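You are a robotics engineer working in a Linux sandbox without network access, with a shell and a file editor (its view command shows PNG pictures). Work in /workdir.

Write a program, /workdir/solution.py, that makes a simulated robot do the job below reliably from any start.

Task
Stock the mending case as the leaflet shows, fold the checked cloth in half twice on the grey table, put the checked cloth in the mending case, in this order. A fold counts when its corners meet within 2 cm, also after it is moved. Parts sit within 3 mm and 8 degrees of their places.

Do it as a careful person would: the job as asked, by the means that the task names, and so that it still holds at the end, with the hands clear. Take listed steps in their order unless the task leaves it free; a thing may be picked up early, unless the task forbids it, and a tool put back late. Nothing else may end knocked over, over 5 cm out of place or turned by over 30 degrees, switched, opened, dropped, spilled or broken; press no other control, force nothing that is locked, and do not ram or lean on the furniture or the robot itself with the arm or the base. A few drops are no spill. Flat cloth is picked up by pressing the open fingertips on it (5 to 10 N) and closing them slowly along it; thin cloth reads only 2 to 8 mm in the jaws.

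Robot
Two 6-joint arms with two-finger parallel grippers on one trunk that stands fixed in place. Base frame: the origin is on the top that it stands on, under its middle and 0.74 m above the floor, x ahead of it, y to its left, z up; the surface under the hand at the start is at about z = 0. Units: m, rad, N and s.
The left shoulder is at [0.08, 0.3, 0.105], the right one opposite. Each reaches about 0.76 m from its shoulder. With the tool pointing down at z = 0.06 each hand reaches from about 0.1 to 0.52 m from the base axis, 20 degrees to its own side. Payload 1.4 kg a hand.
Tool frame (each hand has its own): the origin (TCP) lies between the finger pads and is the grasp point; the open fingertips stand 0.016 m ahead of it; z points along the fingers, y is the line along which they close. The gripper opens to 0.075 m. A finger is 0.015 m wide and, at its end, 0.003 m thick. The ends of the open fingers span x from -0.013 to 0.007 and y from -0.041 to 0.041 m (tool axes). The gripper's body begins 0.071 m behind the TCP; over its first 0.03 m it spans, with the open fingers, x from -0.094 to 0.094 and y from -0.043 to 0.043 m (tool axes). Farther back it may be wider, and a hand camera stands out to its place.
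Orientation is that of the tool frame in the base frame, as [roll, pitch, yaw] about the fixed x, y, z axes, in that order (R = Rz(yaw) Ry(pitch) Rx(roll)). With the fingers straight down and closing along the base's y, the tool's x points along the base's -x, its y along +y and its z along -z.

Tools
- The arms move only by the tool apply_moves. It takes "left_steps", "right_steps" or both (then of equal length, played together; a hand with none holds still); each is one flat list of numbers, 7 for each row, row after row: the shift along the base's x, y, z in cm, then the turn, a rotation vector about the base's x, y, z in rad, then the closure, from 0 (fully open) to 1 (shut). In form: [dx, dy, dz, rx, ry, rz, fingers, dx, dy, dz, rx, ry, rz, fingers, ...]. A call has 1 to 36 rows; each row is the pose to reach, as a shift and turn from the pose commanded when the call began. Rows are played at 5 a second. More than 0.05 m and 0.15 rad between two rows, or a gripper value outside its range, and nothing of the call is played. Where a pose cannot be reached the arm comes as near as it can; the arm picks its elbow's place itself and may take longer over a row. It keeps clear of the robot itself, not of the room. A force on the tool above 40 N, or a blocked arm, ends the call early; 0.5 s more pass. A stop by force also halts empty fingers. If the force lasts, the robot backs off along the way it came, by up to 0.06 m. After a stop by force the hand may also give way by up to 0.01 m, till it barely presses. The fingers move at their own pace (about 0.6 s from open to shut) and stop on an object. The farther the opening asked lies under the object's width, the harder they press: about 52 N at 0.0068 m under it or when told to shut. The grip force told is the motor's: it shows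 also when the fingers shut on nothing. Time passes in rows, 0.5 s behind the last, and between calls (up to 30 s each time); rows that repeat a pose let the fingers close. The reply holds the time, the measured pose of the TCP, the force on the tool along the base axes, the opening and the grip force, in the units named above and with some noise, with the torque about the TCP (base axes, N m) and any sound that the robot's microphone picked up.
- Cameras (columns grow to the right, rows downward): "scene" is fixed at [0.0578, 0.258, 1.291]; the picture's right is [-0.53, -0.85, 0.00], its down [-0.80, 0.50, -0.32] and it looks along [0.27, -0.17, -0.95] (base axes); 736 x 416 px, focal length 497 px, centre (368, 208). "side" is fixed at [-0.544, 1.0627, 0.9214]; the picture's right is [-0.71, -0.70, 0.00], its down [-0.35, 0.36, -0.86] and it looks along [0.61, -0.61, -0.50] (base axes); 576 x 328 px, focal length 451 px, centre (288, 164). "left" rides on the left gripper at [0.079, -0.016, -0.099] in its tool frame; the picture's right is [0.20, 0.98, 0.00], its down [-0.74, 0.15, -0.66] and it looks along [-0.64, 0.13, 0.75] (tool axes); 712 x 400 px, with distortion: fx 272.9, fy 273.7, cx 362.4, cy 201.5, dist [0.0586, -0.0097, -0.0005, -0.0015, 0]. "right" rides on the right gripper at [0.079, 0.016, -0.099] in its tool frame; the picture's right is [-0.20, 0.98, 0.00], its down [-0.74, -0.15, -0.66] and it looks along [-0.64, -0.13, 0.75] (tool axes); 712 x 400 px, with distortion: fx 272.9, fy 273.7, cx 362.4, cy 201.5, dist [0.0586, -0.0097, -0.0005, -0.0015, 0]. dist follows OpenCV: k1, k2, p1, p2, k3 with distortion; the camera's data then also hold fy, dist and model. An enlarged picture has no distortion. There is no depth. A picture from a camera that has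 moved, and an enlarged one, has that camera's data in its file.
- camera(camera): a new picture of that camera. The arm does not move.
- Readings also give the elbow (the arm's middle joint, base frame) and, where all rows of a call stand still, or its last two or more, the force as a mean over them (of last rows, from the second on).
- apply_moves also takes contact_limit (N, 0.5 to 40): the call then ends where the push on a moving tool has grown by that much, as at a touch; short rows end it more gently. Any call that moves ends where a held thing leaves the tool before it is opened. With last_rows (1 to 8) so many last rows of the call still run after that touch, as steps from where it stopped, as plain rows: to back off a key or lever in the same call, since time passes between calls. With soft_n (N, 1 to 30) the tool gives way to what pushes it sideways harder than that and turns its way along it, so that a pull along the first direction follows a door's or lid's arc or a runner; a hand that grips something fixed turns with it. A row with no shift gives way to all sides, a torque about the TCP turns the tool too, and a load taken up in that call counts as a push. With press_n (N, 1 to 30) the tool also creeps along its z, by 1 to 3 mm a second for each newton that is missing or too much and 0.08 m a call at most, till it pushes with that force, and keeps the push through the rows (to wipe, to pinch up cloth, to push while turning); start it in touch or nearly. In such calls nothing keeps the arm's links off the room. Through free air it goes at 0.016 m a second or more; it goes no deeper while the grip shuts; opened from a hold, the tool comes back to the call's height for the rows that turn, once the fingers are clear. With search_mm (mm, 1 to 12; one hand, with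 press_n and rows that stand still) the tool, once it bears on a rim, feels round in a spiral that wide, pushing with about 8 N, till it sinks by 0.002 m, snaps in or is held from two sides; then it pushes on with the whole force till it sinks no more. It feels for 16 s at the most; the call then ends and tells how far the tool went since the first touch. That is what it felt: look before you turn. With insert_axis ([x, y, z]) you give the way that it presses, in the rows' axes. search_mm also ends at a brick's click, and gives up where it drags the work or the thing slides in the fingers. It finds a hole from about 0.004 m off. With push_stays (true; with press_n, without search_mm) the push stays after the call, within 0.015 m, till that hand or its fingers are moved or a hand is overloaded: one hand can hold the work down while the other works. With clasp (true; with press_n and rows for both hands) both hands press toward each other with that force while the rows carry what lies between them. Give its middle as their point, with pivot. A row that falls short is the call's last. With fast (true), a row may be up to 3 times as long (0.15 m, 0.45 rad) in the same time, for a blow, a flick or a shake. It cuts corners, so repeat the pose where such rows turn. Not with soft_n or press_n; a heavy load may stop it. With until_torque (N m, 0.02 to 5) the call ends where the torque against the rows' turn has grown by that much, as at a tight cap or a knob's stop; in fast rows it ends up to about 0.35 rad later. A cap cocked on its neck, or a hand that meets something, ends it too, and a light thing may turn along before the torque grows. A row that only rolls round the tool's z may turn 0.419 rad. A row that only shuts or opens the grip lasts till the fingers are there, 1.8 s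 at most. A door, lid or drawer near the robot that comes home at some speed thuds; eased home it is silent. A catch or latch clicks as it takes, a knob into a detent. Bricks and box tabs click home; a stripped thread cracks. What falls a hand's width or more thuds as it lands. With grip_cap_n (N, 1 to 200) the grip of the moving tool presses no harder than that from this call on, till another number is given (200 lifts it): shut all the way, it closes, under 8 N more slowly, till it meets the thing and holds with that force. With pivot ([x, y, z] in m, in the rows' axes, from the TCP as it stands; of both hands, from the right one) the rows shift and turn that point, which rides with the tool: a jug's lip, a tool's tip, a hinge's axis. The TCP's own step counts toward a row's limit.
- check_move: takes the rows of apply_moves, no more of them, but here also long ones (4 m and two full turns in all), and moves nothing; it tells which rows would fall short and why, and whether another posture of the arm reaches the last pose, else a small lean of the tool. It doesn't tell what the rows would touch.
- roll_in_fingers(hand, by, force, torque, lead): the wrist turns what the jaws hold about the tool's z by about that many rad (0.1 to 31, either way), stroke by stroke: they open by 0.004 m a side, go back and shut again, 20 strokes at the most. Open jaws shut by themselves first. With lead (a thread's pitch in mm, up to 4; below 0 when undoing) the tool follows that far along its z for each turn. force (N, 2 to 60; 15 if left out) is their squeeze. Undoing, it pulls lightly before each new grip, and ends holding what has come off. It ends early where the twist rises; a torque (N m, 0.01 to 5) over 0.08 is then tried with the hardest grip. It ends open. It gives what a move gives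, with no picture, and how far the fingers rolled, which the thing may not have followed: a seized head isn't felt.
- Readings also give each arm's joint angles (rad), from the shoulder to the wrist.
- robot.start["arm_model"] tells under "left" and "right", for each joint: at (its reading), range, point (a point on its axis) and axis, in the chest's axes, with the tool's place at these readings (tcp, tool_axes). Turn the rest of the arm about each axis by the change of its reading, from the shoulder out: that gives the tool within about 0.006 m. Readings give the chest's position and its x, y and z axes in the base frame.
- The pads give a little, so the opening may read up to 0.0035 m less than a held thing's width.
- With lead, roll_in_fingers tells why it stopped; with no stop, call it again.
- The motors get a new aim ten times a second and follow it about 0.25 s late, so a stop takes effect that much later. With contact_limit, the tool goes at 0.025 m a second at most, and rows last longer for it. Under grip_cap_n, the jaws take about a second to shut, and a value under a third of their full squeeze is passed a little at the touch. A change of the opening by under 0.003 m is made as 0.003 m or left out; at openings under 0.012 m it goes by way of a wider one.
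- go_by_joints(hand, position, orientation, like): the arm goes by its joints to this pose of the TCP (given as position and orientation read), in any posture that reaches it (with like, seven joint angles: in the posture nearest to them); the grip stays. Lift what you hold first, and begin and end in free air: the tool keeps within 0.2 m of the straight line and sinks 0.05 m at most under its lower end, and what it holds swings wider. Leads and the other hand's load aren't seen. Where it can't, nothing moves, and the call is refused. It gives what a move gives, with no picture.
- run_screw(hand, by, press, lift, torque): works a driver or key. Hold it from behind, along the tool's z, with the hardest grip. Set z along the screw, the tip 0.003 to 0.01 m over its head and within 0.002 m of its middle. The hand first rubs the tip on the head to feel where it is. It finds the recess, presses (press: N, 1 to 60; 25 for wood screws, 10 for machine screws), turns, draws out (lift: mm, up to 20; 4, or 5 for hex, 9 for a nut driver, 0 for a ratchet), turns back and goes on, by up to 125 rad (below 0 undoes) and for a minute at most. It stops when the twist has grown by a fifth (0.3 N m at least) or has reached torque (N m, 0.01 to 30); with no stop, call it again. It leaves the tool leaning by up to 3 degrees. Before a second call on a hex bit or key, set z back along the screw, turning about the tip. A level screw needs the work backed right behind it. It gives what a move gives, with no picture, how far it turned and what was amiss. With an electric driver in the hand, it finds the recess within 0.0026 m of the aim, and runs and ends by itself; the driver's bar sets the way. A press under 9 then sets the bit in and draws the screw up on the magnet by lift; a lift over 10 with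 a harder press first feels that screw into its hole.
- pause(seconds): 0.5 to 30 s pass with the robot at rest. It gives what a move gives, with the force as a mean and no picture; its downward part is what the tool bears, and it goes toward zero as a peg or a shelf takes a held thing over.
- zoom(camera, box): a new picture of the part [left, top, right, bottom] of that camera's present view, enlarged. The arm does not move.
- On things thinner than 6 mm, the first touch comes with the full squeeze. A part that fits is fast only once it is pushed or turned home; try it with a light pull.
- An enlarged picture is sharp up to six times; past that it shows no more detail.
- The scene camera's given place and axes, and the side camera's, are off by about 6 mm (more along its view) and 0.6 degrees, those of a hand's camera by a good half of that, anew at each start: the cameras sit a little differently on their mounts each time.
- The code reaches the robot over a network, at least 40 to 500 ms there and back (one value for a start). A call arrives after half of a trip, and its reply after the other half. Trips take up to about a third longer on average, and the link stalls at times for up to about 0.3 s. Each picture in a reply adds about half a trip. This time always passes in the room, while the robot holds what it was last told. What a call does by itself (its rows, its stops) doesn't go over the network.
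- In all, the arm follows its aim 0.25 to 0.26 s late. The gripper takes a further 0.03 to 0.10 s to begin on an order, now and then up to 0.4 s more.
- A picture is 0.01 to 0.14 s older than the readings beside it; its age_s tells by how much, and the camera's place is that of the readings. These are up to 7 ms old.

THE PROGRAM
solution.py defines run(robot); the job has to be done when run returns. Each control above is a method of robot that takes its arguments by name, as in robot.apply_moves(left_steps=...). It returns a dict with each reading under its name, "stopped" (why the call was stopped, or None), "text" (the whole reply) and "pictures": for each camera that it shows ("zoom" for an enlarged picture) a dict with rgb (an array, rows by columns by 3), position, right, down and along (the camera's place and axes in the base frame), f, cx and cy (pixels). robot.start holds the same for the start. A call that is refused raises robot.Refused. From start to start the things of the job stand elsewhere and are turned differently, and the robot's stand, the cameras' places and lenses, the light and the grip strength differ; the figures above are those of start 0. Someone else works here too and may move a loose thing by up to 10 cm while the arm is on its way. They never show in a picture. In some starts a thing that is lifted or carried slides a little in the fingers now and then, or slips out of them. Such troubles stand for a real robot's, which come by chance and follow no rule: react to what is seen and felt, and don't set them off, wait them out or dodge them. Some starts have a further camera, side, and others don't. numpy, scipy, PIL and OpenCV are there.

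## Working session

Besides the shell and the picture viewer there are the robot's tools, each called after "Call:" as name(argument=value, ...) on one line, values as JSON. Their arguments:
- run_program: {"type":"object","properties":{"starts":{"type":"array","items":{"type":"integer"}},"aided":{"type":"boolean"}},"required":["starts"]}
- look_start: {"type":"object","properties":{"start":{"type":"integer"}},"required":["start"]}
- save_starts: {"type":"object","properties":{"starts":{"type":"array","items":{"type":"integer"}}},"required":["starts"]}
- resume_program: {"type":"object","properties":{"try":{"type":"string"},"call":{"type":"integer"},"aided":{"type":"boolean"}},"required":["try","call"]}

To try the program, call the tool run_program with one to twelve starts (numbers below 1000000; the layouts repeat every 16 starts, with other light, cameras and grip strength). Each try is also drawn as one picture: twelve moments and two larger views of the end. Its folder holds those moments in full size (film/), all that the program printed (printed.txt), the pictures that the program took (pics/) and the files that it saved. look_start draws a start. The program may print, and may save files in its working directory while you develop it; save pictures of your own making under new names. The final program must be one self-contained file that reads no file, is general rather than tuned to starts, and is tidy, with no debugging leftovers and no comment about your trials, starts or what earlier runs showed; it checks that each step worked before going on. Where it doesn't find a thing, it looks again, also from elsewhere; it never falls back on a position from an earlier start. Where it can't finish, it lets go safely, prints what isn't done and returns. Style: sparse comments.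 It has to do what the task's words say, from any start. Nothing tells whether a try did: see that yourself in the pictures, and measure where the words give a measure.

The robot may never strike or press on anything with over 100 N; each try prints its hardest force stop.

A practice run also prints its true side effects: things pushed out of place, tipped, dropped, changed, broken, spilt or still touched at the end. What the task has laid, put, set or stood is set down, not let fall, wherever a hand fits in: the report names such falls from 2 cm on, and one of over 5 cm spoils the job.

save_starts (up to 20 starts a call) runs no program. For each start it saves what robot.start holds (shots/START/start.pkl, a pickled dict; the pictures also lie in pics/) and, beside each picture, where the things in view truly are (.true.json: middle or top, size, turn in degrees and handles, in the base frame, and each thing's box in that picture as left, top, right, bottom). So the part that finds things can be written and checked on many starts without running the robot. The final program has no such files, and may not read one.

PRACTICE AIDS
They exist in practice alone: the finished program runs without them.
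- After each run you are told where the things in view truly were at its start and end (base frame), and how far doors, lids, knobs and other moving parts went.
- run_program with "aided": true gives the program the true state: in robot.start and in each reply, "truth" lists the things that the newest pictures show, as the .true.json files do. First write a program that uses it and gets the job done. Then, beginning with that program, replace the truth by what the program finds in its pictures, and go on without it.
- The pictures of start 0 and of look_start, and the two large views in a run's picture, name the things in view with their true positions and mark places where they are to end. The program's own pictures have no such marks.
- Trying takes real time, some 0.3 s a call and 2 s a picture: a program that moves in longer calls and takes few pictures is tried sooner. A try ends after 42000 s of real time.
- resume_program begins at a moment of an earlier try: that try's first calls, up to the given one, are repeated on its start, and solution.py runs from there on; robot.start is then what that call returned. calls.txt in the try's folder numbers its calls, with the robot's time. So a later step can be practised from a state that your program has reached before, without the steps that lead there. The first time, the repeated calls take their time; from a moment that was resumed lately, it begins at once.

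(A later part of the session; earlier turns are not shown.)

```bash
cd /workdir && for f in $(grep -l "PECKS" runs/*/log.txt); do r=$(echo $f | cut -d/ -f2); case $r in 137*|161*) continue;; esac; echo -n "$r:$(grep -c PECKS $f) "; done; echo; grep -H -E "TROUBLE.*(left the tool|slipped|not seen in the f|slid in|turned in)|not as held" $(grep -l "PECKS" runs/*/log.txt | grep -v -E "runs/(137|161)") | sed 's#runs/##; s#/log.txt##' | tr -s ' ' | cut -c1-130
```

```text
013_start0:1 013_start1:7 013_start10:3 013_start5:7 014_start0:9 014_start1:9 014_start12:9 014_start13:2 014_start14:9 014_start2:9 014_start3:9 014_start5:9 014_start6:2 014_start9:9 136_start16:9 136_start17:9 136_start18:9 136_start19:9 136_start20:9 136_start21:8 136_start22:9 136_start23:9 136_start24:9 136_start25:9 136_start26:9 136_start27:9 142_start32:9 142_start33:9 142_start34:9 142_start35:9 142_start36:9 142_start37:9 142_start38:9 142_start39:9 142_start40:9 142_start41:9 142_start42:9 142_start43:9 
013_start0:101 173s not as held tape measure[ 0.1 0.3 25.8][-0.09 0. -1. ]0.61
013_start1:164 196s not as held tape measure[ 8.6 -0.5 22.1][-0.57 0.01 -0.82]0.62
013_start1:168 202s not as held tape measure[ 9.7 -0.2 20.8][-0.62 0.01 -0.78]0.55
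013_start1:180 220s not as held tape measure[ 7.2 -0.2 23.6][-0.56 -0. -0.83]0.55
013_start1:239 293s not as held needle tube[ 6.9 -0.3 45.7][-0.2 -0. -0.98]0.55
013_start1:243 298s not as held needle tube[ 7.4 -0.2 45.4][-0.21 -0. -0.98]0.59
013_start1:250 308s not as held needle tube[ 7.4 0. 45.4][-0.21 -0.01 -0.98]0.61
013_start1:253 311s not as held needle tube[ 7.4 -0. 45.4][-0.21 -0.01 -0.98]0.55
013_start10:105 138s not as held tape measure[ 6.6 -0.9 23. ][-0.39 -0. -0.92]0.50
013_start10:153 212s not as held tape measure[ 6.6 -0.8 23. ][-0.43 -0.02 -0.9 ]0.46
013_start10:156 215s not as held tape measure[ 6.8 -1.8 22.9][-0.45 -0.03 -0.89]0.43
013_start10:181 246s not as held thimble[ 2.1 -0.3 26.6][-0.1 0. -0.99]0.60
013_start5:172 182s not as held tape measure[ 0.8 -0.7 20.8][-0.1 -0. -0.99]0.50
013_start5:251 299s not as held needle tube[ 3.5 0.4 46.5][-0.1 -0.01 -0.99]0.61
013_start5:254 303s not as held needle tube[ 3.5 0.3 46.5][-0.1 -0.01 -0.99]0.39
014_start0:153 273s not as held tape measure[ 2.8 1.3 24.8][-0.1 -0. -0.99]0.62
014_start0:223 395s not as held needle tube[ 4.1 1.4 47.4][-0.1 -0.01 -0.99]0.48
014_start0:357 636s not as held pink[10.7 1.2 28.3][-0.47 -0. -0.88]0.50
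014_start1:227 289s not as held needle tube[ 6.6 0.1 44.6][-0.19 0. -0.98]0.56
014_start12:182 287s not as held thimble[-0.2 0.9 28.8][-0. -0. -1.]0.61
014_start12:218 338s not as held needle tube[24.1 0.5 39.1][-0.64 -0. -0.76]0.56
014_start12:222 345s not as held needle tube[24.2 0.4 39.2][-0.64 -0. -0.77]0.58
014_start12:225 350s not as held needle tube[24.2 0.5 39.2][-0.64 -0. -0.77]0.61
014_start12:229 358s not as held needle tube[24.3 0.5 39.2][-0.64 -0. -0.77]0.61
014_start12:237 373s not as held needle tube[25.8 0.9 38.4][-0.68 -0.01 -0.73]0.61
014_start12:240 377s not as held needle tube[25.8 1. 38.4][-0.68 -0.01 -0.73]0.41
014_start14:150 200s not as held tape measure[ 0.6 0.6 23.8][-0.1 0. -0.99]0.59
014_start14:234 314s not as held needle tube[ 2.4 0.8 46.3][-0.1 -0. -0.99]0.46
014_start2:159 209s not as held tape measure[ 0.4 -0.4 25.5][-0. 0. -1.]0.58
014_start2:213 281s not as held thimble[ 1. -1.3 27.4][-0.1 0. -1. ]0.57
014_start2:276 370s not as held needle tube[14.5 -0.9 43.9][-0.39 0. -0.92]0.56
014_start2:279 373s not as held needle tube[14.5 -0.9 43.9][-0.39 0. -0.92]0.46
014_start3:118 178s not as held pin pot[13.7 0.4 32.9][-0.4 -0. -0.92]0.17
014_start3:118 178s TROUBLE pin pot it is not seen in the fingers
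014_start3:120 180s not as held pin pot[12.9 0.3 32.4][-0.4 0. -0.92]0.15
014_start3:123 186s not as held pin pot[13.5 1.4 32.9][-0.4 0. -0.92]0.05
014_start3:141 218s not as held pin pot[ 0.7 -0. 27. ][-0.13 0.01 -0.99]0.43
014_start3:171 258s not as held tape measure[-2. 0. 26.1][-0. -0. -1.]0.47
014_start3:250 362s not as held needle tube[16.1 0.7 39. ][-0.48 -0. -0.88]0.17
014_start3:252 365s not as held needle tube[ 7.3 -0.1 36.7][-0.53 -0.01 -0.84]0.40
014_start3:255 369s not as held needle tube[ 7.3 -0.4 36.6][-0.53 -0.01 -0.84]0.42
014_start3:280 409s not as held needle tube[ 1.5 0.2 44.5][-0.11 -0.01 -0.99]0.42
014_start3:283 412s not as held needle tube[ 1.3 0.4 44.5][-0.11 -0.01 -0.99]0.46
014_start5:260 389s not as held needle tube[ 2.6 0.9 46.4][-0.1 -0.01 -0.99]0.57
014_start5:263 393s not as held needle tube[ 2.6 0.8 46.3][-0.1 -0.01 -0.99]0.44
014_start6:223 298s not as held tape measure[ 3.9 0.9 26.8][-0.2 -0. -0.98]0.60
014_start9:133 226s not as held pin pot[10.6 0.4 21.3][-0.64 0. -0.77]0.57
014_start9:148 252s not as held pin pot[10.2 0.3 21.2][-0.62 0.01 -0.78]0.57
014_start9:160 275s not as held pin pot[10.2 0.2 21.2][-0.62 0.01 -0.78]0.46
014_start9:168 290s not as held pin pot[10.2 0.5 21.2][-0.62 0.01 -0.78]0.57
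014_start9:180 312s not as held pin pot[10.2 0.3 21.1][-0.62 0.01 -0.78]0.49
014_start9:188 327s not as held pin pot[10.1 0.4 21.1][-0.62 0.01 -0.78]0.62
014_start9:268 450s not as held tape measure[ 0.6 0.4 23.4][-0.1 -0.01 -1. ]0.61
014_start9:337 555s not as held needle tube[ 7.6 -0.1 45.6][-0.2 -0. -0.98]0.61
014_start9:340 560s not as held needle tube[ 7.6 -0.1 45.6][-0.2 0. -0.98]0.54
136_start16:147 226s not as held tape measure[ 0.9 0. 24.6][-0.1 -0. -1. ]0.40
136_start16:150 230s not as held tape measure[ 0.9 0. 24.6][-0.1 -0. -1. ]0.39
136_start16:217 327s not as held needle tube[ 2.9 -0.1 46.3][-0.1 -0. -0.99]0.59
136_start16:220 330s not as held needle tube[ 2.9 0.2 46.4][-0.1 -0.01 -0.99]0.56
136_start16:223 334s not as held needle tube[ 2.9 0.1 46.4][-0.1 -0.01 -0.99]0.44
136_start17:174 251s not as held tape measure[ 8.4 -0.5 23.4][-0.56 -0. -0.83]0.53
136_start17:177 254s not as held tape measure[ 8.3 0.5 23.5][-0.56 -0. -0.83]0.36
136_start17:180 257s not as held tape measure[ 8.2 0.7 23.5][-0.56 -0. -0.83]0.36
136_start17:245 336s not as held needle tube[ 8.1 -0.1 47.1][-0.2 -0. -0.98]0.59
136_start17:248 340s not as held needle tube[ 8. -0.1 47.1][-0.2 -0. -0.98]0.52
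136_start17:307 415s not as held orange[ 2.9 -0. 31.1][-0.1 -0. -1. ]0.26
136_start18:118 205s not as held pin pot[ 5.1 -0.4 26.4][-0.3 0. -0.95]0.59
136_start18:154 260s not as held tape measure[ 0.3 -0.4 24.5][-0.01 -0. -1. ]0.55
136_start18:157 264s not as held tape measure[ 0.2 -0.3 24.5][-0.01 -0. -1. ]0.55
136_start18:229 375s not as held needle tube[15.8 -0.9 44.6][-0.39 0. -0.92]0.59
136_start18:232 379s not as held needle tube[15.7 -0.6 44.6][-0.39 0. -0.92]0.44
136_start19:113 204s not as held pin pot[ 6.2 0.4 22.6][-0.48 0. -0.88]0.58
136_start19:117 212s not as held pin pot[ 6.4 0.6 21.7][-0.47 0. -0.88]0.49
136_start19:120 216s not as held pin pot[ 6.4 0.6 21.7][-0.47 0. -0.88]0.58
136_start19:151 268s not as held tape measure[-0.7 0.5 24.2][-0. -0. -1.]0.54
136_start19:154 272s not as held tape measure[-0.8 0.5 24.2][-0. -0. -1.]0.54
136_start19:172 305s TROUBLE thimble stopped in row 7 (right hand): the held thing left the tool; the commanded pose is now the me
136_start19:237 416s not as held needle tube[20.1 0.4 39.9][-0.57 0. -0.82]0.50
136_start19:240 421s not as held needle tube[20.6 0.6 39.4][-0.57 -0.01 -0.82]0.50
136_start20:153 218s not as held tape measure[-1.3 0.2 25.4][ 0. -0. -1.]0.62
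136_start20:186 265s not as held thimble[ 6.7 -0.4 25.1][-0.39 0. -0.92]0.58
136_start20:220 313s not as held needle tube[ 2.7 -0.1 44.6][-0.1 -0.01 -1. ]0.48
136_start20:223 316s not as held needle tube[ 3.4 -0.1 44.4][-0.11 0. -0.99]0.42
136_start21:107 145s not as held pin pot[ 2.4 -0.2 27. ][-0.1 -0. -1. ]0.48
136_start21:109 146s TROUBLE pin pot stopped in row 1 (right hand): the held thing left the tool; the commanded pose is now the me
136_start21:330 531s not as held tape measure[ 0.3 0.3 23.3][-0.09 -0. -1. ]0.41
136_start21:338 544s not as held tape measure[-0.2 0. 23.2][-0.07 0.01 -1. ]0.33
136_start21:341 547s not as held tape measure[ 0.4 -0.1 23.5][-0.1 0.01 -0.99]0.46
136_start21:406 625s not as held needle tube[ 3.3 0.2 46.1][-0.1 -0.01 -0.99]0.61
136_start21:409 628s not as held needle tube[ 3.3 0.3 46. ][-0.1 -0.01 -0.99]0.48
136_start22:166 240s not as held tape measure[ 0.7 0.6 24.3][-0.11 0.01 -0.99]0.47
136_start22:170 246s not as held tape measure[-0.8 0.4 27. ][-0.09 0. -1. ]0.60
136_start22:173 250s not as held tape measure[-0.9 0.4 27. ][-0.09 0. -1. ]0.50
136_start22:244 348s not as held thimble[-6.2 1.2 26.7][ 0.39 0. -0.92]0.59
136_start22:254 361s not as held thimble[-6.5 1.4 26.7][ 0.39 0.02 -0.92]0.48
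136_start22:260 367s not as held thimble[-7.2 1.4 26.3][ 0.42 0.03 -0.91]0.54
136_start22:291 411s not as held needle tube[ 4. 0.4 47.8][-0.1 -0. -1. ]0.61
136_start22:294 414s not as held needle tube[ 4. 0.4 47.8][-0.1 -0. -1. ]0.54
136_start23:106 171s not as held pin pot[ 9.5 0.3 24.5][-0.57 -0. -0.82]0.59
136_start23:121 195s not as held pin pot[ 9.5 0.3 23.8][-0.55 0. -0.84]0.52
136_start23:124 198s not as held pin pot[ 9.5 0.4 23.8][-0.55 0. -0.84]0.52
136_start23:159 250s not as held tape measure[-0.9 0.2 24. ][ 0. 0. -1.]0.59
136_start23:162 254s not as held tape measure[-0.9 0.2 24. ][ 0. 0. -1.]0.58
136_start23:241 371s not as held needle tube[10.4 -0.2 44.4][-0.3 0.01 -0.96]0.61
136_start23:244 375s not as held needle tube[10.3 -0. 44.3][-0.3 0.01 -0.96]0.54
136_start24:185 275s not as held tape measure[ 5.8 -0.1 24.3][-0.28 -0. -0.96]0.60
136_start24:193 288s not as held tape measure[ 4.8 -0.2 23.8][-0.28 -0. -0.96]0.43
136_start24:196 291s not as held tape measure[ 4.8 -0.2 23.8][-0.28 -0. -0.96]0.47
136_start24:267 383s not as held needle tube[ 3. -0.1 45.8][-0.1 -0. -0.99]0.56
136_start24:270 386s not as held needle tube[ 3. -0.1 45.7][-0.1 -0. -0.99]0.44
136_start24:453 626s not as held brown[ 7.9 -0.3 29.4][-0.39 -0. -0.92]0.58
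136_start25:116 165s not as held pin pot[10.5 -0.1 21.2][-0.72 0. -0.7 ]0.57
136_start25:119 168s not as held pin pot[10.5 -0.2 21.1][-0.72 0. -0.7 ]0.57
136_start25:146 202s not as held tape measure[ 2. 0. 25.6][-0.1 -0. -0.99]0.59
136_start25:153 212s not as held tape measure[ 0.9 -0.2 27.1][-0.09 0. -1. ]0.54
136_start25:221 294s not as held needle tube[11.5 -0.4 43.8][-0.3 -0. -0.95]0.48
136_start25:224 297s not as held needle tube[11.5 -0.4 43.8][-0.3 -0. -0.95]0.56
136_start26:174 260s not as held tape measure[ 0.3 -0.1 24.4][-0.09 -0. -1. ]0.42
136_start26:177 264s not as held tape measure[-0.1 -1.2 24.1][-0.06 0.05 -1. ]0.36
136_start26:243 352s not as held needle tube[-4.5 -0.4 44.6][ 0.1 0. -1. ]0.59
136_start26:247 359s not as held needle tube[-4.5 -0.5 44.7][ 0.1 0. -1. ]0.61
136_start26:250 363s not as held needle tube[-4.4 -0.6 44.7][ 0.1 0.01 -1. ]0.57
136_start26:261 379s not as held needle tube[-4.4 -0.6 44.6][ 0.1 0.01 -1. ]0.61
136_start26:264 383s not as held needle tube[-4.4 -0.5 44.6][ 0.1 0.01 -1. ]0.46
136_start27:162 259s not as held tape measure[-0.4 0.1 23. ][ 0. 0.01 -1. ]0.55
136_start27:165 263s not as held tape measure[-0.4 0.1 23. ][ 0. 0.01 -1. ]0.52
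136_start27:305 505s not as held needle tube[ 4.1 0. 45.8][-0.1 -0. -0.99]0.56
142_start32:161 249s not as held tape measure[ 0.8 0.3 23.7][-0.09 0. -1. ]0.41
142_start32:164 252s not as held tape measure[-5.4 0.3 31.4][-0.03 -0.03 -1. ]0.42
142_start32:230 345s not as held needle tube[ 2.8 0.3 46. ][-0.1 -0. -0.99]0.59
142_start32:247 370s not as held needle tube[ 2.9 -0. 46. ][-0.1 -0. -0.99]0.56
142_start32:250 374s not as held needle tube[ 2.9 -0.1 46. ][-0.1 -0. -0.99]0.46
142_start33:150 220s not as held tape measure[10.3 0.6 23.2][-0.56 0. -0.83]0.28
142_start33:153 223s not as held tape measure[ 7.6 0.1 24. ][-0.66 0. -0.75]0.36
142_start33:222 318s not as held needle tube[ 7.1 0.5 47.3][-0.21 -0. -0.98]0.61
142_start33:225 322s not as held needle tube[ 7.2 0.1 47.3][-0.21 -0. -0.98]0.52
142_start34:127 196s not as held pin pot[ 7.3 0.3 24. ][-0.48 0. -0.88]0.59
142_start34:141 216s not as held pin pot[ 7.2 0.3 23.5][-0.46 0.01 -0.89]0.56
142_start34:174 262s not as held tape measure[-0.8 -0.1 25.9][-0. -0. -1.]0.39
142_start34:177 266s not as held tape measure[-0.6 -0.2 25.9][-0.03 0.02 -1. ]0.48
142_start34:254 367s not as held needle tube[15.8 0.3 44.4][-0.39 -0. -0.92]0.50
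142_start35:121 197s not as held pin pot[ 6.7 0.1 22.9][-0.47 -0. -0.88]0.43
142_start35:124 200s not as held pin pot[ 6.7 0.1 22.9][-0.47 -0. -0.88]0.43
142_start35:175 270s not as held tape measure[-0.6 -0.1 23.9][-0. -0. -1.]0.59
142_start35:253 377s not as held needle tube[23.3 -0.4 40.6][-0.57 -0. -0.82]0.46
142_start35:256 381s not as held needle tube[23.3 -0.1 40.6][-0.57 -0. -0.82]0.42
142_start36:170 232s not as held tape measure[-1.2 -0.5 24.7][-0. -0. -1.]0.57
142_start36:173 235s not as held tape measure[-1.3 -0.5 24.7][-0. -0. -1.]0.55
142_start36:246 327s not as held needle tube[ 1.8 -0.7 44. ][-0.09 0. -1. ]0.57
142_start36:263 348s not as held needle tube[ 1.7 -1. 44. ][-0.09 0. -1. ]0.61
142_start36:266 351s not as held needle tube[ 1.7 -1. 44. ][-0.09 0.01 -1. ]0.46
142_start37:161 206s not as held tape measure[ 0.8 0.9 23.9][-0.1 -0. -1. ]0.44
142_start37:164 208s not as held tape measure[ 0.9 0.9 23.9][-0.1 -0. -1. ]0.46
142_start37:236 292s not as held needle tube[ 4.5 0.6 46.3][-0.11 -0. -0.99]0.50
142_start38:146 191s not as held tape measure[ 2.4 1.2 22.8][-0.2 0. -0.98]0.59
142_start38:150 198s not as held tape measure[ 2.3 1.2 22.8][-0.2 0. -0.98]0.59
142_start38:157 207s not as held tape measure[ 0.9 1. 25. ][-0.19 -0. -0.98]0.47
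142_start38:160 210s not as held tape measure[ 0.9 1. 25. ][-0.19 -0. -0.98]0.43
142_start38:199 259s not as held thimble[-5.4 1.8 27.9][ 0.3 0. -0.96]0.57
142_start38:208 269s not as held thimble[-5.8 2. 27.2][ 0.23 0.01 -0.97]0.52
142_start38:247 315s not as held needle tube[ 3.4 0.9 44.9][-0.1 0. -0.99]0.57
142_start39:104 152s not as held pin pot[ 9.6 -0. 23.6][-0.56 0. -0.83]0.60
142_start39:123 181s not as held pin pot[ 9.7 -0. 23.2][-0.55 0.01 -0.84]0.57
142_start39:126 184s not as held pin pot[ 9.6 0. 23.2][-0.55 0.01 -0.84]0.52
142_start39:129 187s not as held pin pot[ 9.6 -0. 23.1][-0.55 0.01 -0.84]0.55
142_start39:166 235s not as held tape measure[-0.3 -0.1 23.9][ 0. 0. -1.]0.56
142_start39:169 238s not as held tape measure[-0.3 -0.1 23.9][ 0. 0. -1.]0.54
142_start39:238 322s not as held needle tube[10.7 -0. 44.3][-0.3 -0. -0.96]0.56
142_start39:241 325s not as held needle tube[10.7 -0.1 44.3][-0.29 -0. -0.96]0.59
142_start40:161 239s not as held tape measure[ 1.1 0.4 24.1][-0.1 -0. -1. ]0.59
142_start40:175 258s not as held tape measure[-0.8 0.2 26.4][-0.08 -0. -1. ]0.51
142_start40:178 261s not as held tape measure[-0.8 0.2 26.4][-0.08 -0. -1. ]0.47
142_start40:198 285s TROUBLE thimble stopped in row 7 (right hand): the held thing left the tool; the commanded pose is now the me
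142_start40:268 377s not as held needle tube[ 4.3 0.1 44.8][-0.1 0. -1. ]0.56
142_start40:271 380s not as held needle tube[ 4. -0.1 44.6][-0.09 0.01 -1. ]0.46
142_start41:154 203s not as held tape measure[ 1.7 -0.4 25.9][-0.1 0. -1. ]0.53
142_start41:157 206s not as held tape measure[ 2.1 -0.8 26. ][-0.14 0.02 -0.99]0.36
142_start41:160 209s not as held tape measure[ 2.1 0.2 26.1][-0.14 -0.03 -0.99]0.49
142_start41:236 299s not as held needle tube[ 6.7 -0.4 44. ][-0.2 -0. -0.98]0.61
142_start41:239 302s not as held needle tube[ 6.8 -0.4 44. ][-0.2 -0. -0.98]0.34
142_start42:150 264s not as held tape measure[ 5.2 0.2 24.4][-0.39 0. -0.92]0.43
142_start42:158 280s not as held tape measure[ 4.5 -0.4 23.8][-0.39 0. -0.92]0.34
142_start42:161 284s not as held tape measure[ 3.5 0.4 25.6][-0.42 -0. -0.91]0.26
142_start42:161 284s TROUBLE tape measure it is not seen in the fingers
142_start42:164 288s not as held tape measure[ 3.5 0. 25.5][-0.42 -0. -0.91]0.33
142_start42:194 343s not as held tape measure[-0. -0.2 24.3][-0.09 0. -1. ]0.37
142_start42:197 347s not as held tape measure[-0. -0.2 24.3][-0.09 0. -1. ]0.35
142_start42:288 490s not as held needle tube[-3.6 -0.4 47.8][ 0.09 -0. -1. ]0.57
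142_start42:291 495s not as held needle tube[-3.6 -0.3 47.8][ 0.09 -0. -1. ]0.52
142_start43:163 286s not as held tape measure[ 0.3 0.6 26.2][-0. -0. -1.]0.61
142_start43:171 302s not as held tape measure[ 0.3 0.6 26.3][-0. -0. -1.]0.55
142_start43:174 306s not as held tape measure[ 0.3 0.5 26.3][-0. -0. -1.]0.54
142_start43:243 416s not as held needle tube[ 2.7 0.4 47.2][-0.1 -0. -0.99]0.61
142_start43:246 421s not as held needle tube[ 2.7 0.3 47.2][-0.1 -0. -0.99]0.56
```

```bash
cd /workdir && for x in "136_start19 172" "142_start40 198" "136_start21 109" "014_start3 118"; do set -- $x; echo "== $x"; awk -v n=$2 '$1>=n-7 && $1<=n+1' runs/$1/log.txt | grep -v -E "view|case fit" | tr -s ' ' | cut -c1-150; done; cat runs/136_start19/printed.txt | tail -5; ls runs/136_start19
```

```text
== 136_start19 172
166 294s move r 20 [ 207.6 -698.1 80.2] F [-1.1, 2.8, -0.3] gap 0.0455 0.0
168 294s sighted thimble[ 216.1 -699.8 0. ][0. 0. 1.]0.80 thimble[ 219.6 -697.8 0. ][0. 0. 1.]0.62 thimble[ 218.5 -696.8 1.8][ 0. -0. 1.]0.64
169 297s move r 2 [ 210.6 -696.9 79.5] F [0.3, -0.4, 0.9] gap 0.0455 0.0
170 301s move r 15 [ 216.6 -696.7 30. ] F [-1.3, 1.6, -1.6] gap 0.0455 0.0
171 301s sighted thimble[ 218.5 -696.8 1.8][0. 0. 1.]0.80 thimble[ 217.5 -697.3 1.8][0. 0. 1.]0.67 thimble[ 218.1 -697.6 1. ][0. 0. 1.]0.88
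171 301s grasp miss [ 0.5277 0.3678 -0.8966]
172 305s move r 7 {'grip_cap_n': 25} [ 217. -696.6 30.3] F [-0.3, 2.0, 0.9] gap 0.0148 52.8 stopped in row 7 (right hand): the held thing left the too
172 305s TROUBLE thimble stopped in row 7 (right hand): the held thing left the tool; the commanded pose is now the measured one
== 142_start40 198
191 276s move r 10 [ 481.2 -396.1 79.6] F [-6.5, 1.5, -2.4] gap 0.0456 0.1
194 276s sighted thimble[ 486.8 -398.8 0. ][0. 0. 1.]0.79 thimble[ 489.3 -399.8 0. ][0. 0. 1.]0.85 thimble[ 488.5 -399.7 1.1][0. 0. 1.]0.90
195 278s move r 2 [ 483. -397.3 76.2] F [-4.0, 2.0, -1.5] gap 0.0456 0.0
196 282s move r 15 [ 487.1 -398.3 29.7] F [-0.1, -0.3, -0.1] gap 0.0456 0.0
197 282s sighted thimble[ 488.5 -399.7 1.1][0. 0. 1.]0.79 thimble[ 488. -398.7 1.1][0. 0. 1.]0.84 thimble[ 488.9 -399.2 -0. ][0. 0. 1.]0.88
197 282s grasp miss [ 0.6663 0.1386 -1.975 ]
198 285s move r 7 {'grip_cap_n': 25} [ 487.1 -398.4 29.8] F [0.7, -0.4, 1.3] gap 0.0143 58.9 stopped in row 7 (right hand): the held thing left the to
198 285s TROUBLE thimble stopped in row 7 (right hand): the held thing left the tool; the commanded pose is now the measured one
== 136_start21 109
102 140s move r 3 [ 308. -335.7 27.2] F [-0.6, 0.0, 0.6] gap 0.0281 22.1
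103 140s held pin pot[ 2.3 0.1 27. ][-0.1 -0. -1. ]0.95
104 142s move r 4 [ 307. -335.7 44.1] F [0.9, 0.3, -2.5] gap 0.0281 21.9
106 145s move r 11 [ 277.8 -170.5 56. ] F [-0.6, -1.9, 0.2] gap 0.0241 0.1
107 145s not as held pin pot[ 2.4 -0.2 27. ][-0.1 -0. -1. ]0.48
107 145s held pin pot[ 2.4 -0.2 27. ][-0.1 -0. -1. ]0.48
108 145s in case pin pot[ 40.6 -15.9 28.8][ 0. -0.01 1. ]0.48 off [-0.4 0.1 17.8] drift [ 0.0762 -0.1652 0.1278]
109 146s move r 11 [ 277.9 -170.8 54.7] F [2.3, 1.8, 0.1] gap 0.0 17.1 stopped in row 1 (right hand): the held thing left the tool; the commanded pose
109 146s TROUBLE pin pot stopped in row 1 (right hand): the held thing left the tool; the commanded pose is now the measured one
110 147s LOST pin pot[ 278. -170.7 27.4][-0. -0.01 1. ]0.48
== 014_start3 118
111 166s move r 11 [ 610.2 -440.6 22.5] F [0.9, -0.4, 1.0] gap 0.0571 0.5
112 166s sighted pin pot[ 615.5 -441.6 2.6][0. 0. 1.]0.83 pin pot[ 616.5 -442.6 3.6][0. 0. 1.]0.61 pin pot[ 616.3 -442.9 3.6][-0. -0. 1.]0.76
112 166s grasp miss [5.5 2.5 7.1]
113 170s move r 11 [ 612.4 -443.1 29.4] F [2.0, 0.8, 0.8] gap 0.0571 0.1
114 170s sighted pin pot[ 616.3 -442.9 3.6][0. 0. 1.]0.83 pin pot[ 619.3 -445.9 3.6][0. 0. 1.]0.74 pin pot[ 617.6 -445.8 4.9][-0. -0. 1.]0.74
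114 170s grasp miss [2.4 3.4 2.1]
115 173s move r 11 [ 615.6 -446.3 35.4] F [-1.1, 0.5, -0.5] gap 0.0571 0.0
116 176s move r 7 {'grip_cap_n': 25} [ 615.4 -445.9 32.7] F [2.2, -0.9, 0.5] gap 0.0284 12.0
117 178s move r 3 [ 617. -447.1 40.1] F [-1.4, 1.5, -0.4] gap 0.0281 25.5
118 178s not as held pin pot[13.7 0.4 32.9][-0.4 -0. -0.92]0.17
118 178s held pin pot[13.7 0.4 32.9][-0.4 -0. -0.92]0.17
118 178s TROUBLE pin pot it is not seen in the fingers
119 180s move r 5 [ 615.5 -442.2 55.8] F [1.5, -0.1, 0.2] gap 0.0281 26.0
Done.
calls.txt
film
film.png
log.txt
pics
printed.txt
solution.py
state_brow.pkl
state_fold1.pkl
state_fold2.pkl
state_grey.pkl
state_need.pkl
state_oran.pkl
state_pin.pkl
state_pink.pkl
state_ready1.pkl
state_ready2.pkl
state_slid.pkl
state_stocked.pkl
state_tape.pkl
state_teal.pkl
state_thim.pkl
views.pkl
```

```bash
cd /workdir && awk '$1>=376 && $1<=425' runs/161_start13/log.txt | grep -v -E "view|case fit|move r|check" | tr -s ' ' | cut -c1-150 | tail -32
```

```text
376 602s NOTE case moved 0.7093
376 602s grasp [-0.7411 0.2177 0.321 -0.6308 0.0261 0.1849] lean 0.1 0.044
382 611s sighted needle tube[ 285.7 -507. 1.1][ 0.07 -0.04 1. ]0.50 needle tube[ 280.2 -502. 1.1][ 0.07 -0.04 1. ]0.43 needle tube[ 280.7 -503.7 -2.9]
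385 617s sighted needle tube[ 280.7 -503.7 -2.9][ 0.07 -0.04 1. ]0.50 needle tube[ 281.7 -505.7 -2.9][ 0.07 -0.04 1. ]0.59 needle tube[ 282.7 -506.8 -
385 617s grasp miss [ 4.1 0.8 -2.2]
387 620s sighted needle tube[ 282.7 -506.8 -5.5][ 0.07 -0.05 1. ]0.50 needle tube[ 282.7 -508.3 -5.5][ 0.07 -0.05 1. ]0.70 needle tube[ 281.3 -505.9 -
387 620s grasp miss [-0.1379 0.7859 1.2485]
390 626s not as held needle tube[ 3.6 -0.8 44.5][-0.17 0. -0.99]0.36
390 626s held needle tube[-7.8 -1.4 60.5][ 0.41 0.02 -0.91]0.64
394 632s not as held needle tube[-7.7 -1.1 60.5][ 0.41 0.02 -0.91]0.59
394 632s held needle tube[-7.9 -1.3 60.5][ 0.42 0.04 -0.91]0.72
395 632s in case needle tube[42.7 36.8 41.5][0.01 0.04 1. ]0.72 off [ 0.7 -5.2 18.5] drift [-0.5812 0.8825 0.2124]
397 636s held needle tube[-7.9 -1.2 60.5][ 0.42 0.04 -0.91]0.76
398 636s in case needle tube[40.9 42.4 26.3][0. 0. 1.]0.76 off [-1.1 0.4 3.3] drift [-0.2548 0.3859 0.0722]
401 643s held needle tube[-7.9 -1.4 60.5][ 0.42 0.04 -0.91]0.63
402 643s in case needle tube[43.3 41.9 16.6][-0. 0. 1.]0.63 off [ 1.3 -0.1 -6.4] drift [-0.1037 0.1216 0.2948]
402 643s PECKS needle tube 1
404 646s held needle tube[-7.8 -1.3 60.5][ 0.42 0.04 -0.91]0.67
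405 646s in case needle tube[42.8 42.1 0.9][-0.01 0. 1. ]0.67 off [ 0.8 0.1 -22.1] drift [-0.2468 -0.2899 0.1227]
411 652s SEATED needle tube[ 261. -260.8 5. ][-0.02 0.01 1. ]0.56 [ 1.1375 -0.9722 -0.0334]
411 652s STATE teal
414 656s inspected teal[ 475.4 -506.5 0. ][0. 0. 1.]0.62 [teal[ 475.4 -510.5 0. ][0. 0. 1.]0.86]
414 656s grasp [-0.4188 0.8775 -0.6211 -0.3269 -0.0563 -0.6616] lean 0.1 0.0525
420 664s sighted teal[ 475.4 -510.5 0. ][0. 0. 1.]0.86 teal[ 476.9 -508.5 0. ][0. 0. 1.]0.87 teal[ 477.5 -508.4 -0.7][-0. 0. 1.]0.89
423 670s sighted teal[ 477.5 -508.4 -0.7][-0. 0. 1.]0.86 teal[ 478. -506.4 -0.7][-0. 0. 1.]0.60 teal[ 478. -506.6 -0.4][0. 0. 1.]0.90
423 670s grasp miss [ 3.3 -1.8 -0.1]
425 674s sighted teal[ 478. -506.6 -0.4][0. 0. 1.]0.86 teal[ 477. -507.6 -0.4][0. 0. 1.]0.83 teal[ 477.3 -507.6 -0.5][0. 0. 1.]0.88
425 674s grasp miss [-2.6168 1.5259 -0.7166]
```

```bash
cd /workdir && cat > t80.py <<'E'
import sys
from devlib import *
run=sys.argv[1]; want=[int(x) for x in sys.argv[2:]]
V=runviews(run)
ims=[]
for n in want:
    v=min(V,key=lambda v:abs(v['n']-n)); vv=v['view']() if callable(v.get('view')) else v.get('view') or v['load']()
    im=bgr(vv); im=cv2.resize(im,(560,315)); cv2.putText(im,f"{v['n']} {v['camera']} {v['who'][-1]}",(5,18),0,.55,(0,255,255),1); ims.append(im)
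while len(ims)%3: ims.append(0*ims[0])
cv2.imwrite('v/a.png',np.vstack([np.hstack(ims[i:i+3]) for i in range(0,len(ims),3)]))
E
sed -n 40,56p devlib.py; python3 t80.py 161_start13 390 398 405 411 430 644
```

```text
    d=glob.glob(f'/workdir/runs/{run}')[0]; out=[]
    with open(d+'/views.pkl','rb') as f:
        while True:
            try: out.append(pickle.load(f))
            except EOFError: break
    fs=sorted(glob.glob(d+'/pics/*_zoom.png'),key=lambda f:int(f.split('/')[-1].split('_')[0]))
    if len(fs)!=len(out): print('pictures',len(fs),'views',len(out))
    for m,f in zip(out[::-1],fs[::-1]): m['file']=f
    return out
def load(m): return View(cv2.imread(m['file'])[...,::-1],m['focal'],m['centre'],m['frame'],m['cast'],m['screens'])
def state(f):
    import io
    class U(pickle.Unpickler):
        def persistent_load(self, name): return globals()[name]
    return U(open('/workdir/runs/'+f,'rb')).load()Traceback (most recent call last):
  File "/workdir/t80.py", line 7, in <module>
    v=min(V,key=lambda v:abs(v['n']-n)); vv=v['view']() if callable(v.get('view')) else v.get('view') or v['load']()
                                                                                                         ~^^^^^^^^
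KeyError: 'load'
```

```bash
cd /workdir && sed -i "s/vv=v\['view'\].*/vv=load(v)/" t80.py && python3 t80.py 161_start13 390 398 405 411 555 644
```

```text
(no output)
```

View /workdir/v/a.png

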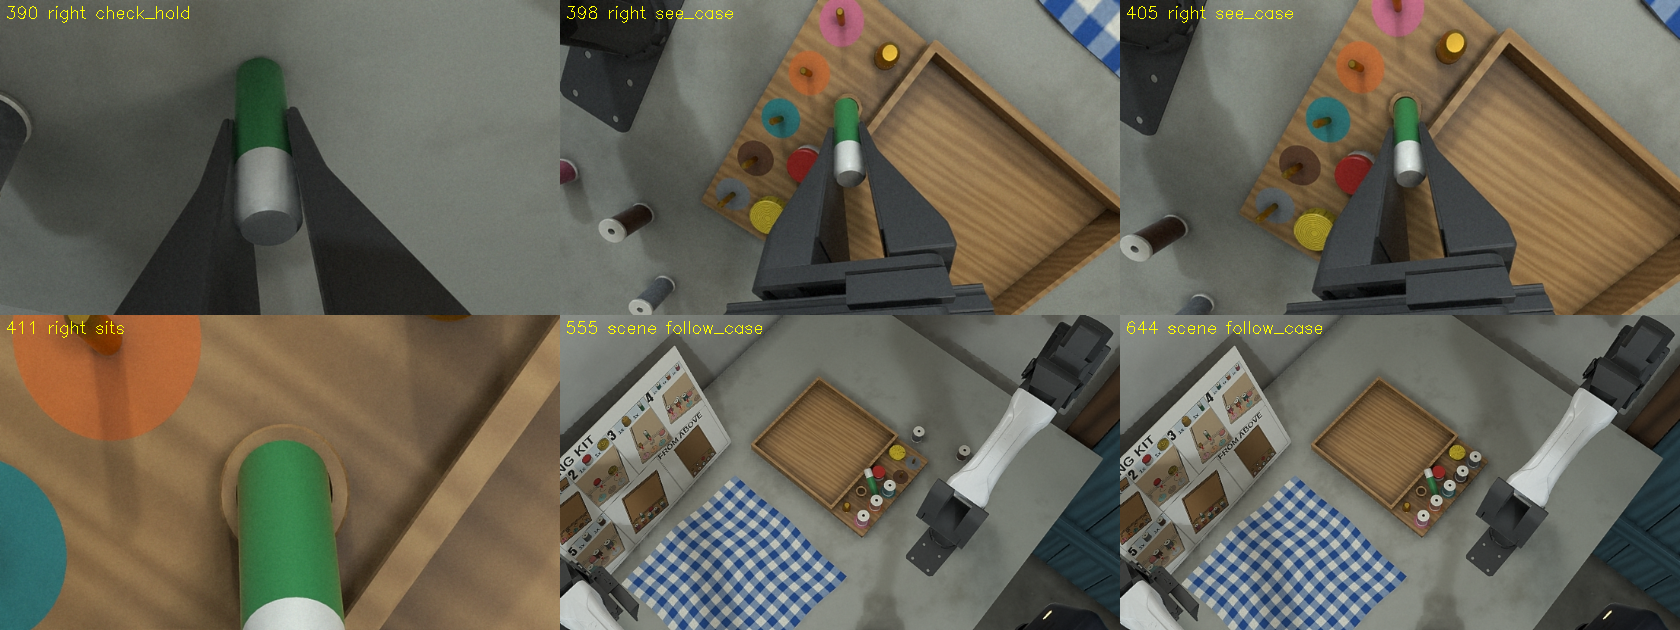

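```bash
cd /workdir && cat > t81.py <<'E'
import re,glob,collections
d=collections.defaultdict(list)
for f in glob.glob('runs/136_*/log.txt')+glob.glob('runs/142_*/log.txt')+glob.glob('runs/161_*/log.txt'):
    for l in open(f):
        m=re.search(r'SEATED ([a-z ]+)\[.*\]\[.*\](\d\.\d+) \[(.*)\]',l)
        if m: d[m[1]].append((float(m[2]),round(sum(float(x)**2 for x in m[3].split())**.5,1)))
for k,v in d.items(): print(k,sorted(x[0] for x in v)[:9],'off',sorted(x[1] for x in v)[-4:])
E
python3 t81.py; sed -n '/^class Shape/,$p' src/4_parts.py
```

```text
tape measure [0.41, 0.42, 0.43, 0.46, 0.47, 0.5, 0.51, 0.53, 0.53] off [1.2, 1.3, 1.4, 1.4]
thimble [0.24, 0.24, 0.33, 0.67, 0.71, 0.76, 0.76, 0.79, 0.81] off [0.8, 0.9, 0.9, 1.3]
needle tube [0.23, 0.23, 0.24, 0.54, 0.56, 0.6, 0.63, 0.7, 0.71] off [1.1, 1.5, 1.6, 2.0]
teal [0.86, 0.86, 0.87, 0.87, 0.87, 0.89, 0.89, 0.89, 0.89] off [0.6, 0.6, 0.6, 0.7]
orange [0.2, 0.23, 0.25, 0.25, 0.27, 0.3, 0.3, 0.3, 0.31] off [0.7, 0.9, 1.0, 1.0]
pink [0.76, 0.81, 0.83, 0.84, 0.85, 0.85, 0.85, 0.85, 0.85] off [0.7, 0.7, 0.7, 0.8]
grey [0.29, 0.84, 0.84, 0.84, 0.87, 0.87, 0.87, 0.87, 0.87] off [0.6, 0.7, 0.7, 1.0]
brown [0.13, 0.15, 0.16, 0.16, 0.17, 0.19, 0.19, 0.24, 0.25] off [0.8, 0.9, 0.9, 1.3]
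pin pot [0.58, 0.62, 0.63, 0.66, 0.67, 0.68, 0.69, 0.72, 0.72] off [0.8, 0.9, 0.9, 1.0]
class Shape:
    """A round part: its outline and coloured patches as a camera sees them (sizes given in mm)."""

    def __init__(self, radius, height, width, reach, arcs, flanks, patches, flank_step=0):
        self.radius, self.height, self.width, self.reach = np.array([radius, height, width, reach]) / 1e3
        rows = [(r, z, share, kind, when, 0, *np.ones(3) * step) for r, z, kind, when, step in arcs
                for share in np.linspace(-.88, .88, 4 + int(r))]
        rows += [(r, z, side, FLANK, ALWAYS, (r1 - r0) / (z1 - z0), *np.ones(3) * side * flank_step)
                 for r0, z0, r1, z1 in flanks for r, z in np.linspace([r0, z0], [r1, z1], 3 + int((z1 - z0) / 3))
                 for side in (1, -1)]
        self.edge = np.array(rows) / np.r_[1e3, 1e3, np.ones(7)]
        self.args = arcs, flanks, patches  #D
        self.colours = [colour for colour, *_ in patches]
        self.patch = np.array([(r / 1e3, z / 1e3, share, kind, when, 0, i)
                               for i, (_, r, heights, kind, when) in enumerate(patches)
                               for z in heights for share in (-.55, 0, .55)])

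    def resting_height(self, axes):
        """How high the middle lies above the lowest point."""
        return abs(axes[..., 2:]) * self.height / 2 + norm(flat(axes))[..., None] * self.radius

    def lay_out(self, rows, foot, axis, eye):
        """Points, tangents and visibility of rows for each guess of foot and axis."""
        foot, axis = foot[:, None], axis[:, None]
        r, z, share, kind, when, slope = rows.T[:6]
        above = ((eye - foot) * axis).sum(-1)
        aside = eye - foot - above[..., None] * axis
        limit = np.arccos(np.minimum(r / norm(aside), 1))
        angle = np.where(kind == FAR, PI + share * (PI - limit), share * limit)[..., None]
        facing = unit(aside)
        sideways = np.cross(axis, facing)
        cosine, sine = np.cos(angle), np.sin(angle)
        out = cosine * facing + sine * sideways
        tangents = np.where((kind == FLANK)[:, None], axis + slope[:, None] * out,
                            cosine * sideways - sine * facing)
        top = above > self.height + .1 * norm(aside)
        shown = ((when == ALWAYS) | (when == TOP_SEEN) & top | (when == TOP_HIDDEN) & ~top
                 | (when == FOOT_SEEN) & (above < 0))
        return foot + r[:, None] * out + z[:, None] * axis, tangents, shown


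def spool(thread):
    return Shape(12.6, 34, 24.5, 14,
                 [(12.25, 33.85, FAR, TOP_SEEN, 0), (11.95, 33.9, NEAR, TOP_SEEN, 1),
                  (12, 33.9, NEAR, TOP_HIDDEN, 0), (3.3, 34, NEAR, TOP_SEEN, 1), (3.3, 34, FAR, TOP_SEEN, 1),
                  (12.5, 31.7, NEAR, ALWAYS, -1), (11.4, 2.9, NEAR, ALWAYS, 1),
                  (12.6, 1.9, NEAR, ALWAYS, 0), (12.2, 0, FAR, FOOT_SEEN, 0)],
                 [(11.6, 6, 11.7, 26)],
                 [(thread, 11.7, (7, 14, 21), NEAR, ALWAYS), ('white', 8.5, (34,), FAR, TOP_SEEN)])


SHAPES = {thread: spool(thread) for thread in THREADS}
SHAPES['pin pot'] = Shape(
    14.6, 26, 29, 12,
    [(14.5, 25.3, FAR, TOP_SEEN, 0), (13.55, 26.1, NEAR, TOP_SEEN, 1), (13.6, 26, NEAR, TOP_HIDDEN, 0),
     (14.55, 18.15, NEAR, ALWAYS, 0), (13.85, 1, NEAR, ALWAYS, 0), (13.5, .3, FAR, FOOT_SEEN, 0)],
    [(13.95, 3, 14.05, 14), (14.6, 20, 14.6, 24)],
    [('red', 14.5, (22,), NEAR, ALWAYS), ('red', 10, (26,), FAR, TOP_SEEN),
     ('clear', 14, (5, 11), NEAR, ALWAYS)])
SHAPES['tape measure'] = Shape(
    18, 16, 36, 8.5,
    [(17.75, 15.6, FAR, TOP_SEEN, OFF_YELLOW), (16.85, 16.1, NEAR, TOP_SEEN, 1), (17.2, 16, NEAR, TOP_HIDDEN, 0),
     (17.75, .9, NEAR, ALWAYS, OFF_YELLOW), (17.5, .3, FAR, FOOT_SEEN, 0)],
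    [(17.95, 2, 17.95, 14)],
    [('yellow', 18, (4, 11), NEAR, ALWAYS), ('yellow', 13, (16,), FAR, TOP_SEEN)], OFF_YELLOW)
SHAPES['thimble'] = Shape(
    9.1, 22, 17, 12,
    [(9, .3, NEAR, ALWAYS, 0), (9, .2, FAR, FOOT_SEEN, 0), (5, 22.3, FAR, TOP_SEEN, 0),
     (4.95, 22.3, NEAR, ALWAYS, 0)],
    [(8.65, 4, 8.2, 15)],
    [('gold', 8.3, (4, 10, 16), NEAR, ALWAYS), ('gold', 3, (22,), FAR, TOP_SEEN)])
SHAPES['needle tube'] = Shape(
    8.1, 61.5, 16, 30,
    [(6.5, 61.6, FAR, TOP_SEEN, 0), (6.55, 61.6, NEAR, TOP_SEEN, 1), (6.6, 61.6, NEAR, TOP_HIDDEN, 0),
     (8, 42.15, NEAR, ALWAYS, -1), (7.6, 0, NEAR, ALWAYS, 0), (7.45, 0, FAR, FOOT_SEEN, 0)],
    [(7.85, 3, 8, 40), (8.05, 45, 8.05, 58)],
    [('green', 7.9, (6, 17, 28, 38), NEAR, ALWAYS), ('clear', 8, (49, 56), NEAR, ALWAYS)])


class Part:
    """A part with the middle of its foot and its axis."""

    def __init__(self, name, foot, axis=Z, merit=1.):
        self.name, self.shape, self.foot, self.axis, self.merit = name, SHAPES[name], foot, axis, merit
        self.known = False
    def __repr__(self): return f'{self.name}{np.round(self.foot * 1000, 1)}{np.round(self.axis, 2)}{self.merit:.2f}'  #D

    @property
    def middle(self):
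        return self.foot + self.axis * self.shape.height / 2

    @property
    def upright(self):
        return self.axis[2] > .97

    def righted(self, up):
        """A part that is alike at both ends is taken to stand on the lower one."""
        if self.name in REVERSIBLE and self.axis @ up < 0:
            return Part(self.name, 2 * self.middle - self.foot, -self.axis, self.merit)
        return self

    def moved(self, frame):
        return Part(self.name, apply(frame, self.foot), frame[:3, :3] @ self.axis, self.merit)

    def distance(self, points):
        return rod_distance(points, self.foot, self.axis, self.shape.radius, self.shape.height)

    def balls(self):
        """Small balls round the part's side."""
        side = unit(np.cross(self.axis, X if abs(self.axis[0]) < .7 else Y))
        rim = ring(0 * Z, self.shape.radius - .002, 8)[0][:, :2] @ [side, np.cross(self.axis, side)]
        return np.array([[*self.foot + self.axis * height + out, .002] for out in rim
                         for height in np.linspace(.002, self.shape.height - .002, 3)])

    def hides(self, points, eye):
        rays = points[:, None] + unit(eye - points)[:, None] * np.arange(0, .13, .003)[:, None]
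        return self.distance(rays).min(1) < .002

    def outline(self, eye):
        points, tangents, shown = self.shape.lay_out(self.shape.edge, self.foot[None], self.axis[None], eye)
        return points[0], tangents[0], shown[0]


def colour_merit(view, shape, feet, axes):
    points, _, shown = shape.lay_out(shape.patch, feet, axes, view.eye)
    pixels = view.project(points)
    merit = 1.
    for i, colour in enumerate(shape.colours):
        group = shape.patch[:, 6] == i
        share = (lookup(view.colour(colour) * view.free, pixels[:, group])).mean(1)
        merit = merit * np.where(shown[:, group].any(1), .3 + .7 * share if i else share, .85)
    return merit


def part_merit(view, shape, feet, axes):
    points, tangents, shown = shape.lay_out(shape.edge[::2], feet, axes, view.eye)
    agreement, in_view = alignment(view, points, tangents)
    outline = (agreement * (shown & in_view)).sum(1) / shown.sum(1)
    return outline * np.sqrt(colour_merit(view, shape, feet, axes))


def best_guess(view, name, feet, axes):
    axes = np.broadcast_to(axes, feet.shape)
    merit = part_merit(view, SHAPES[name], feet, axes)
    best = merit.argmax()
    return Part(name, feet[best], axes[best], merit[best])


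def find_standing(view, name, spots, tries=5):
    """Upright parts of this kind near any of the spots."""
    shape = SHAPES[name]
    merit = colour_merit(view, shape, spots, np.broadcast_to(Z, spots.shape))
    merit *= view.shows(view.project(spots + shape.height / 2 * Z))
    if name in THREADS:
        light = np.log(view.soft.mean(2) + 10)
        tops = spots + shape.height * Z
        rim = lookup(light, view.project(tops[:, None] + ring(0 * Z, .008, 6)[0]))
        merit *= np.clip(.15 + 4 * (rim.min(1) - lookup(light, view.project(tops))), .05, 1)
    found = []
    while len(found) < tries and merit.max() > .03:
        spot = spots[merit.argmax()]
        merit[norm(spots - spot) < .012] = 0
        found.append(best_guess(view, name, spot + grid(span(.005, .001), span(.005, .001), [0]), Z))
    return [part for part in found if part.merit > .2]


def find_fallen(view, name, spots, tries=8):
    """Parts of this kind that lie, or stand on their head, near any of the spots."""
    shape = SHAPES[name]
    coarse = view.reduced(600 / np.median(view.scale(spots)))
    pixels = coarse.project(spots + shape.radius * Z)
    spots = spots[coarse.shows(pixels) & (lookup(blur(coarse.colour(shape.colours[0]), 5), pixels) > .05)]
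    if not len(spots):
        return []
    axes = np.vstack([ring(0 * Z, 1, 24)[0], -Z])
    feet = spots + (shape.resting_height(axes) * Z - axes * shape.height / 2)[:, None]
    merit = np.array([part_merit(coarse, shape, *np.broadcast_arrays(*guesses)) for guesses in zip(feet, axes)])
    found = []
    for _ in range(tries):
        i, j = np.unravel_index(merit.argmax(), merit.shape)
        merit[np.ix_(axes @ axes[i] > .7, norm(spots - spots[j]) < .008)] = -1
        found.append(closed_in(view, Part(name, feet[i, j], axes[i]), .002).righted(Z))
    return [part for part in found if part.axis[2] < .985]


def closed_in(view, part, doubt):
    """The best guess near a part that may lie at any angle."""
    random = np.random.default_rng(0)
    guesses = random.normal(np.r_[part.middle, part.axis], [doubt, doubt, .001, .15, .15, .15], (2500, 6))
    for _ in range(7):
        axes = unit(guesses[:, 3:])
        feet = guesses[:, :3] - axes * part.shape.height / 2
        best = guesses[np.argsort(-part_merit(view, part.shape, feet, axes))[:25]]
        guesses = random.multivariate_normal(best.mean(0), 1.3 * np.cov(best.T), 400)
    return best_guess(view, part.name, feet, axes)


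def thread_of(view, spool):
    """The colour of a spool's thread, judged against the grey round it."""
    rows = grid([.0117], np.linspace(.007, .025, 6), span(.75, .15), [NEAR], [ALWAYS], [0])
    points = spool.shape.lay_out(rows, spool.foot[None], spool.axis[None], view.eye)[0][0]
    seen = np.median(tint(lookup(view.soft, view.project(points))), 0) - tint(grey_of(view.rgb)) + TABLE_TINT
    return min(THREADS, key=lambda thread: norm(seen - COLOURS[thread][:2]))


def fit_part(view, part, depth_doubt, tilt_doubt, reach=.002):
    """The part fitted to its edges, with the share of them that fit as its merit."""
    ray = unit(part.middle - view.eye)

    def changed(change):
        axis = unit(part.axis + np.cross(change[3:], part.axis))
        return Part(part.name, part.middle + change[:3] - axis * part.shape.height / 2, axis)

    change = np.zeros(6)
    for reach in (reach, .0015, .0008, .0005):
        points, tangents, shown = changed(change).outline(view.eye)
        found, pixels, across = view.edges(points[shown], tangents[shown], reach, part.shape.edge[shown, 6:])
        noise = max(.5, reach * view.scale(part.middle) / 4)
        used = np.flatnonzero(shown)[found]

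        def misses(change):
            miss = ((view.project(changed(change).outline(view.eye)[0][used]) - pixels) * across).sum(1)
            return np.r_[np.sign(miss) * np.sqrt(np.log1p((miss / noise) ** 2)),
                         change[:3] / .02, change[:3] @ ray / depth_doubt, change[3:] / tilt_doubt]
        fit = least_squares(misses, change, x_scale=[.001] * 3 + [.03] * 3, max_nfev=15)
        change = fit.x
    fitted = changed(change)
    fitted.merit = (abs(fit.fun[:-7]) < 1.2).sum() / max(view.shows(view.project(points[shown])).sum(), .6 * shown.sum())
    return fitted


def distinct(parts):
    """The best of the guesses that share a place."""
    kept = []
    for part in sorted(parts, key=lambda part: -part.merit):
        if all(norm(part.middle - other.middle) > .017 for other in kept):
            kept.append(part)
    return kept
```

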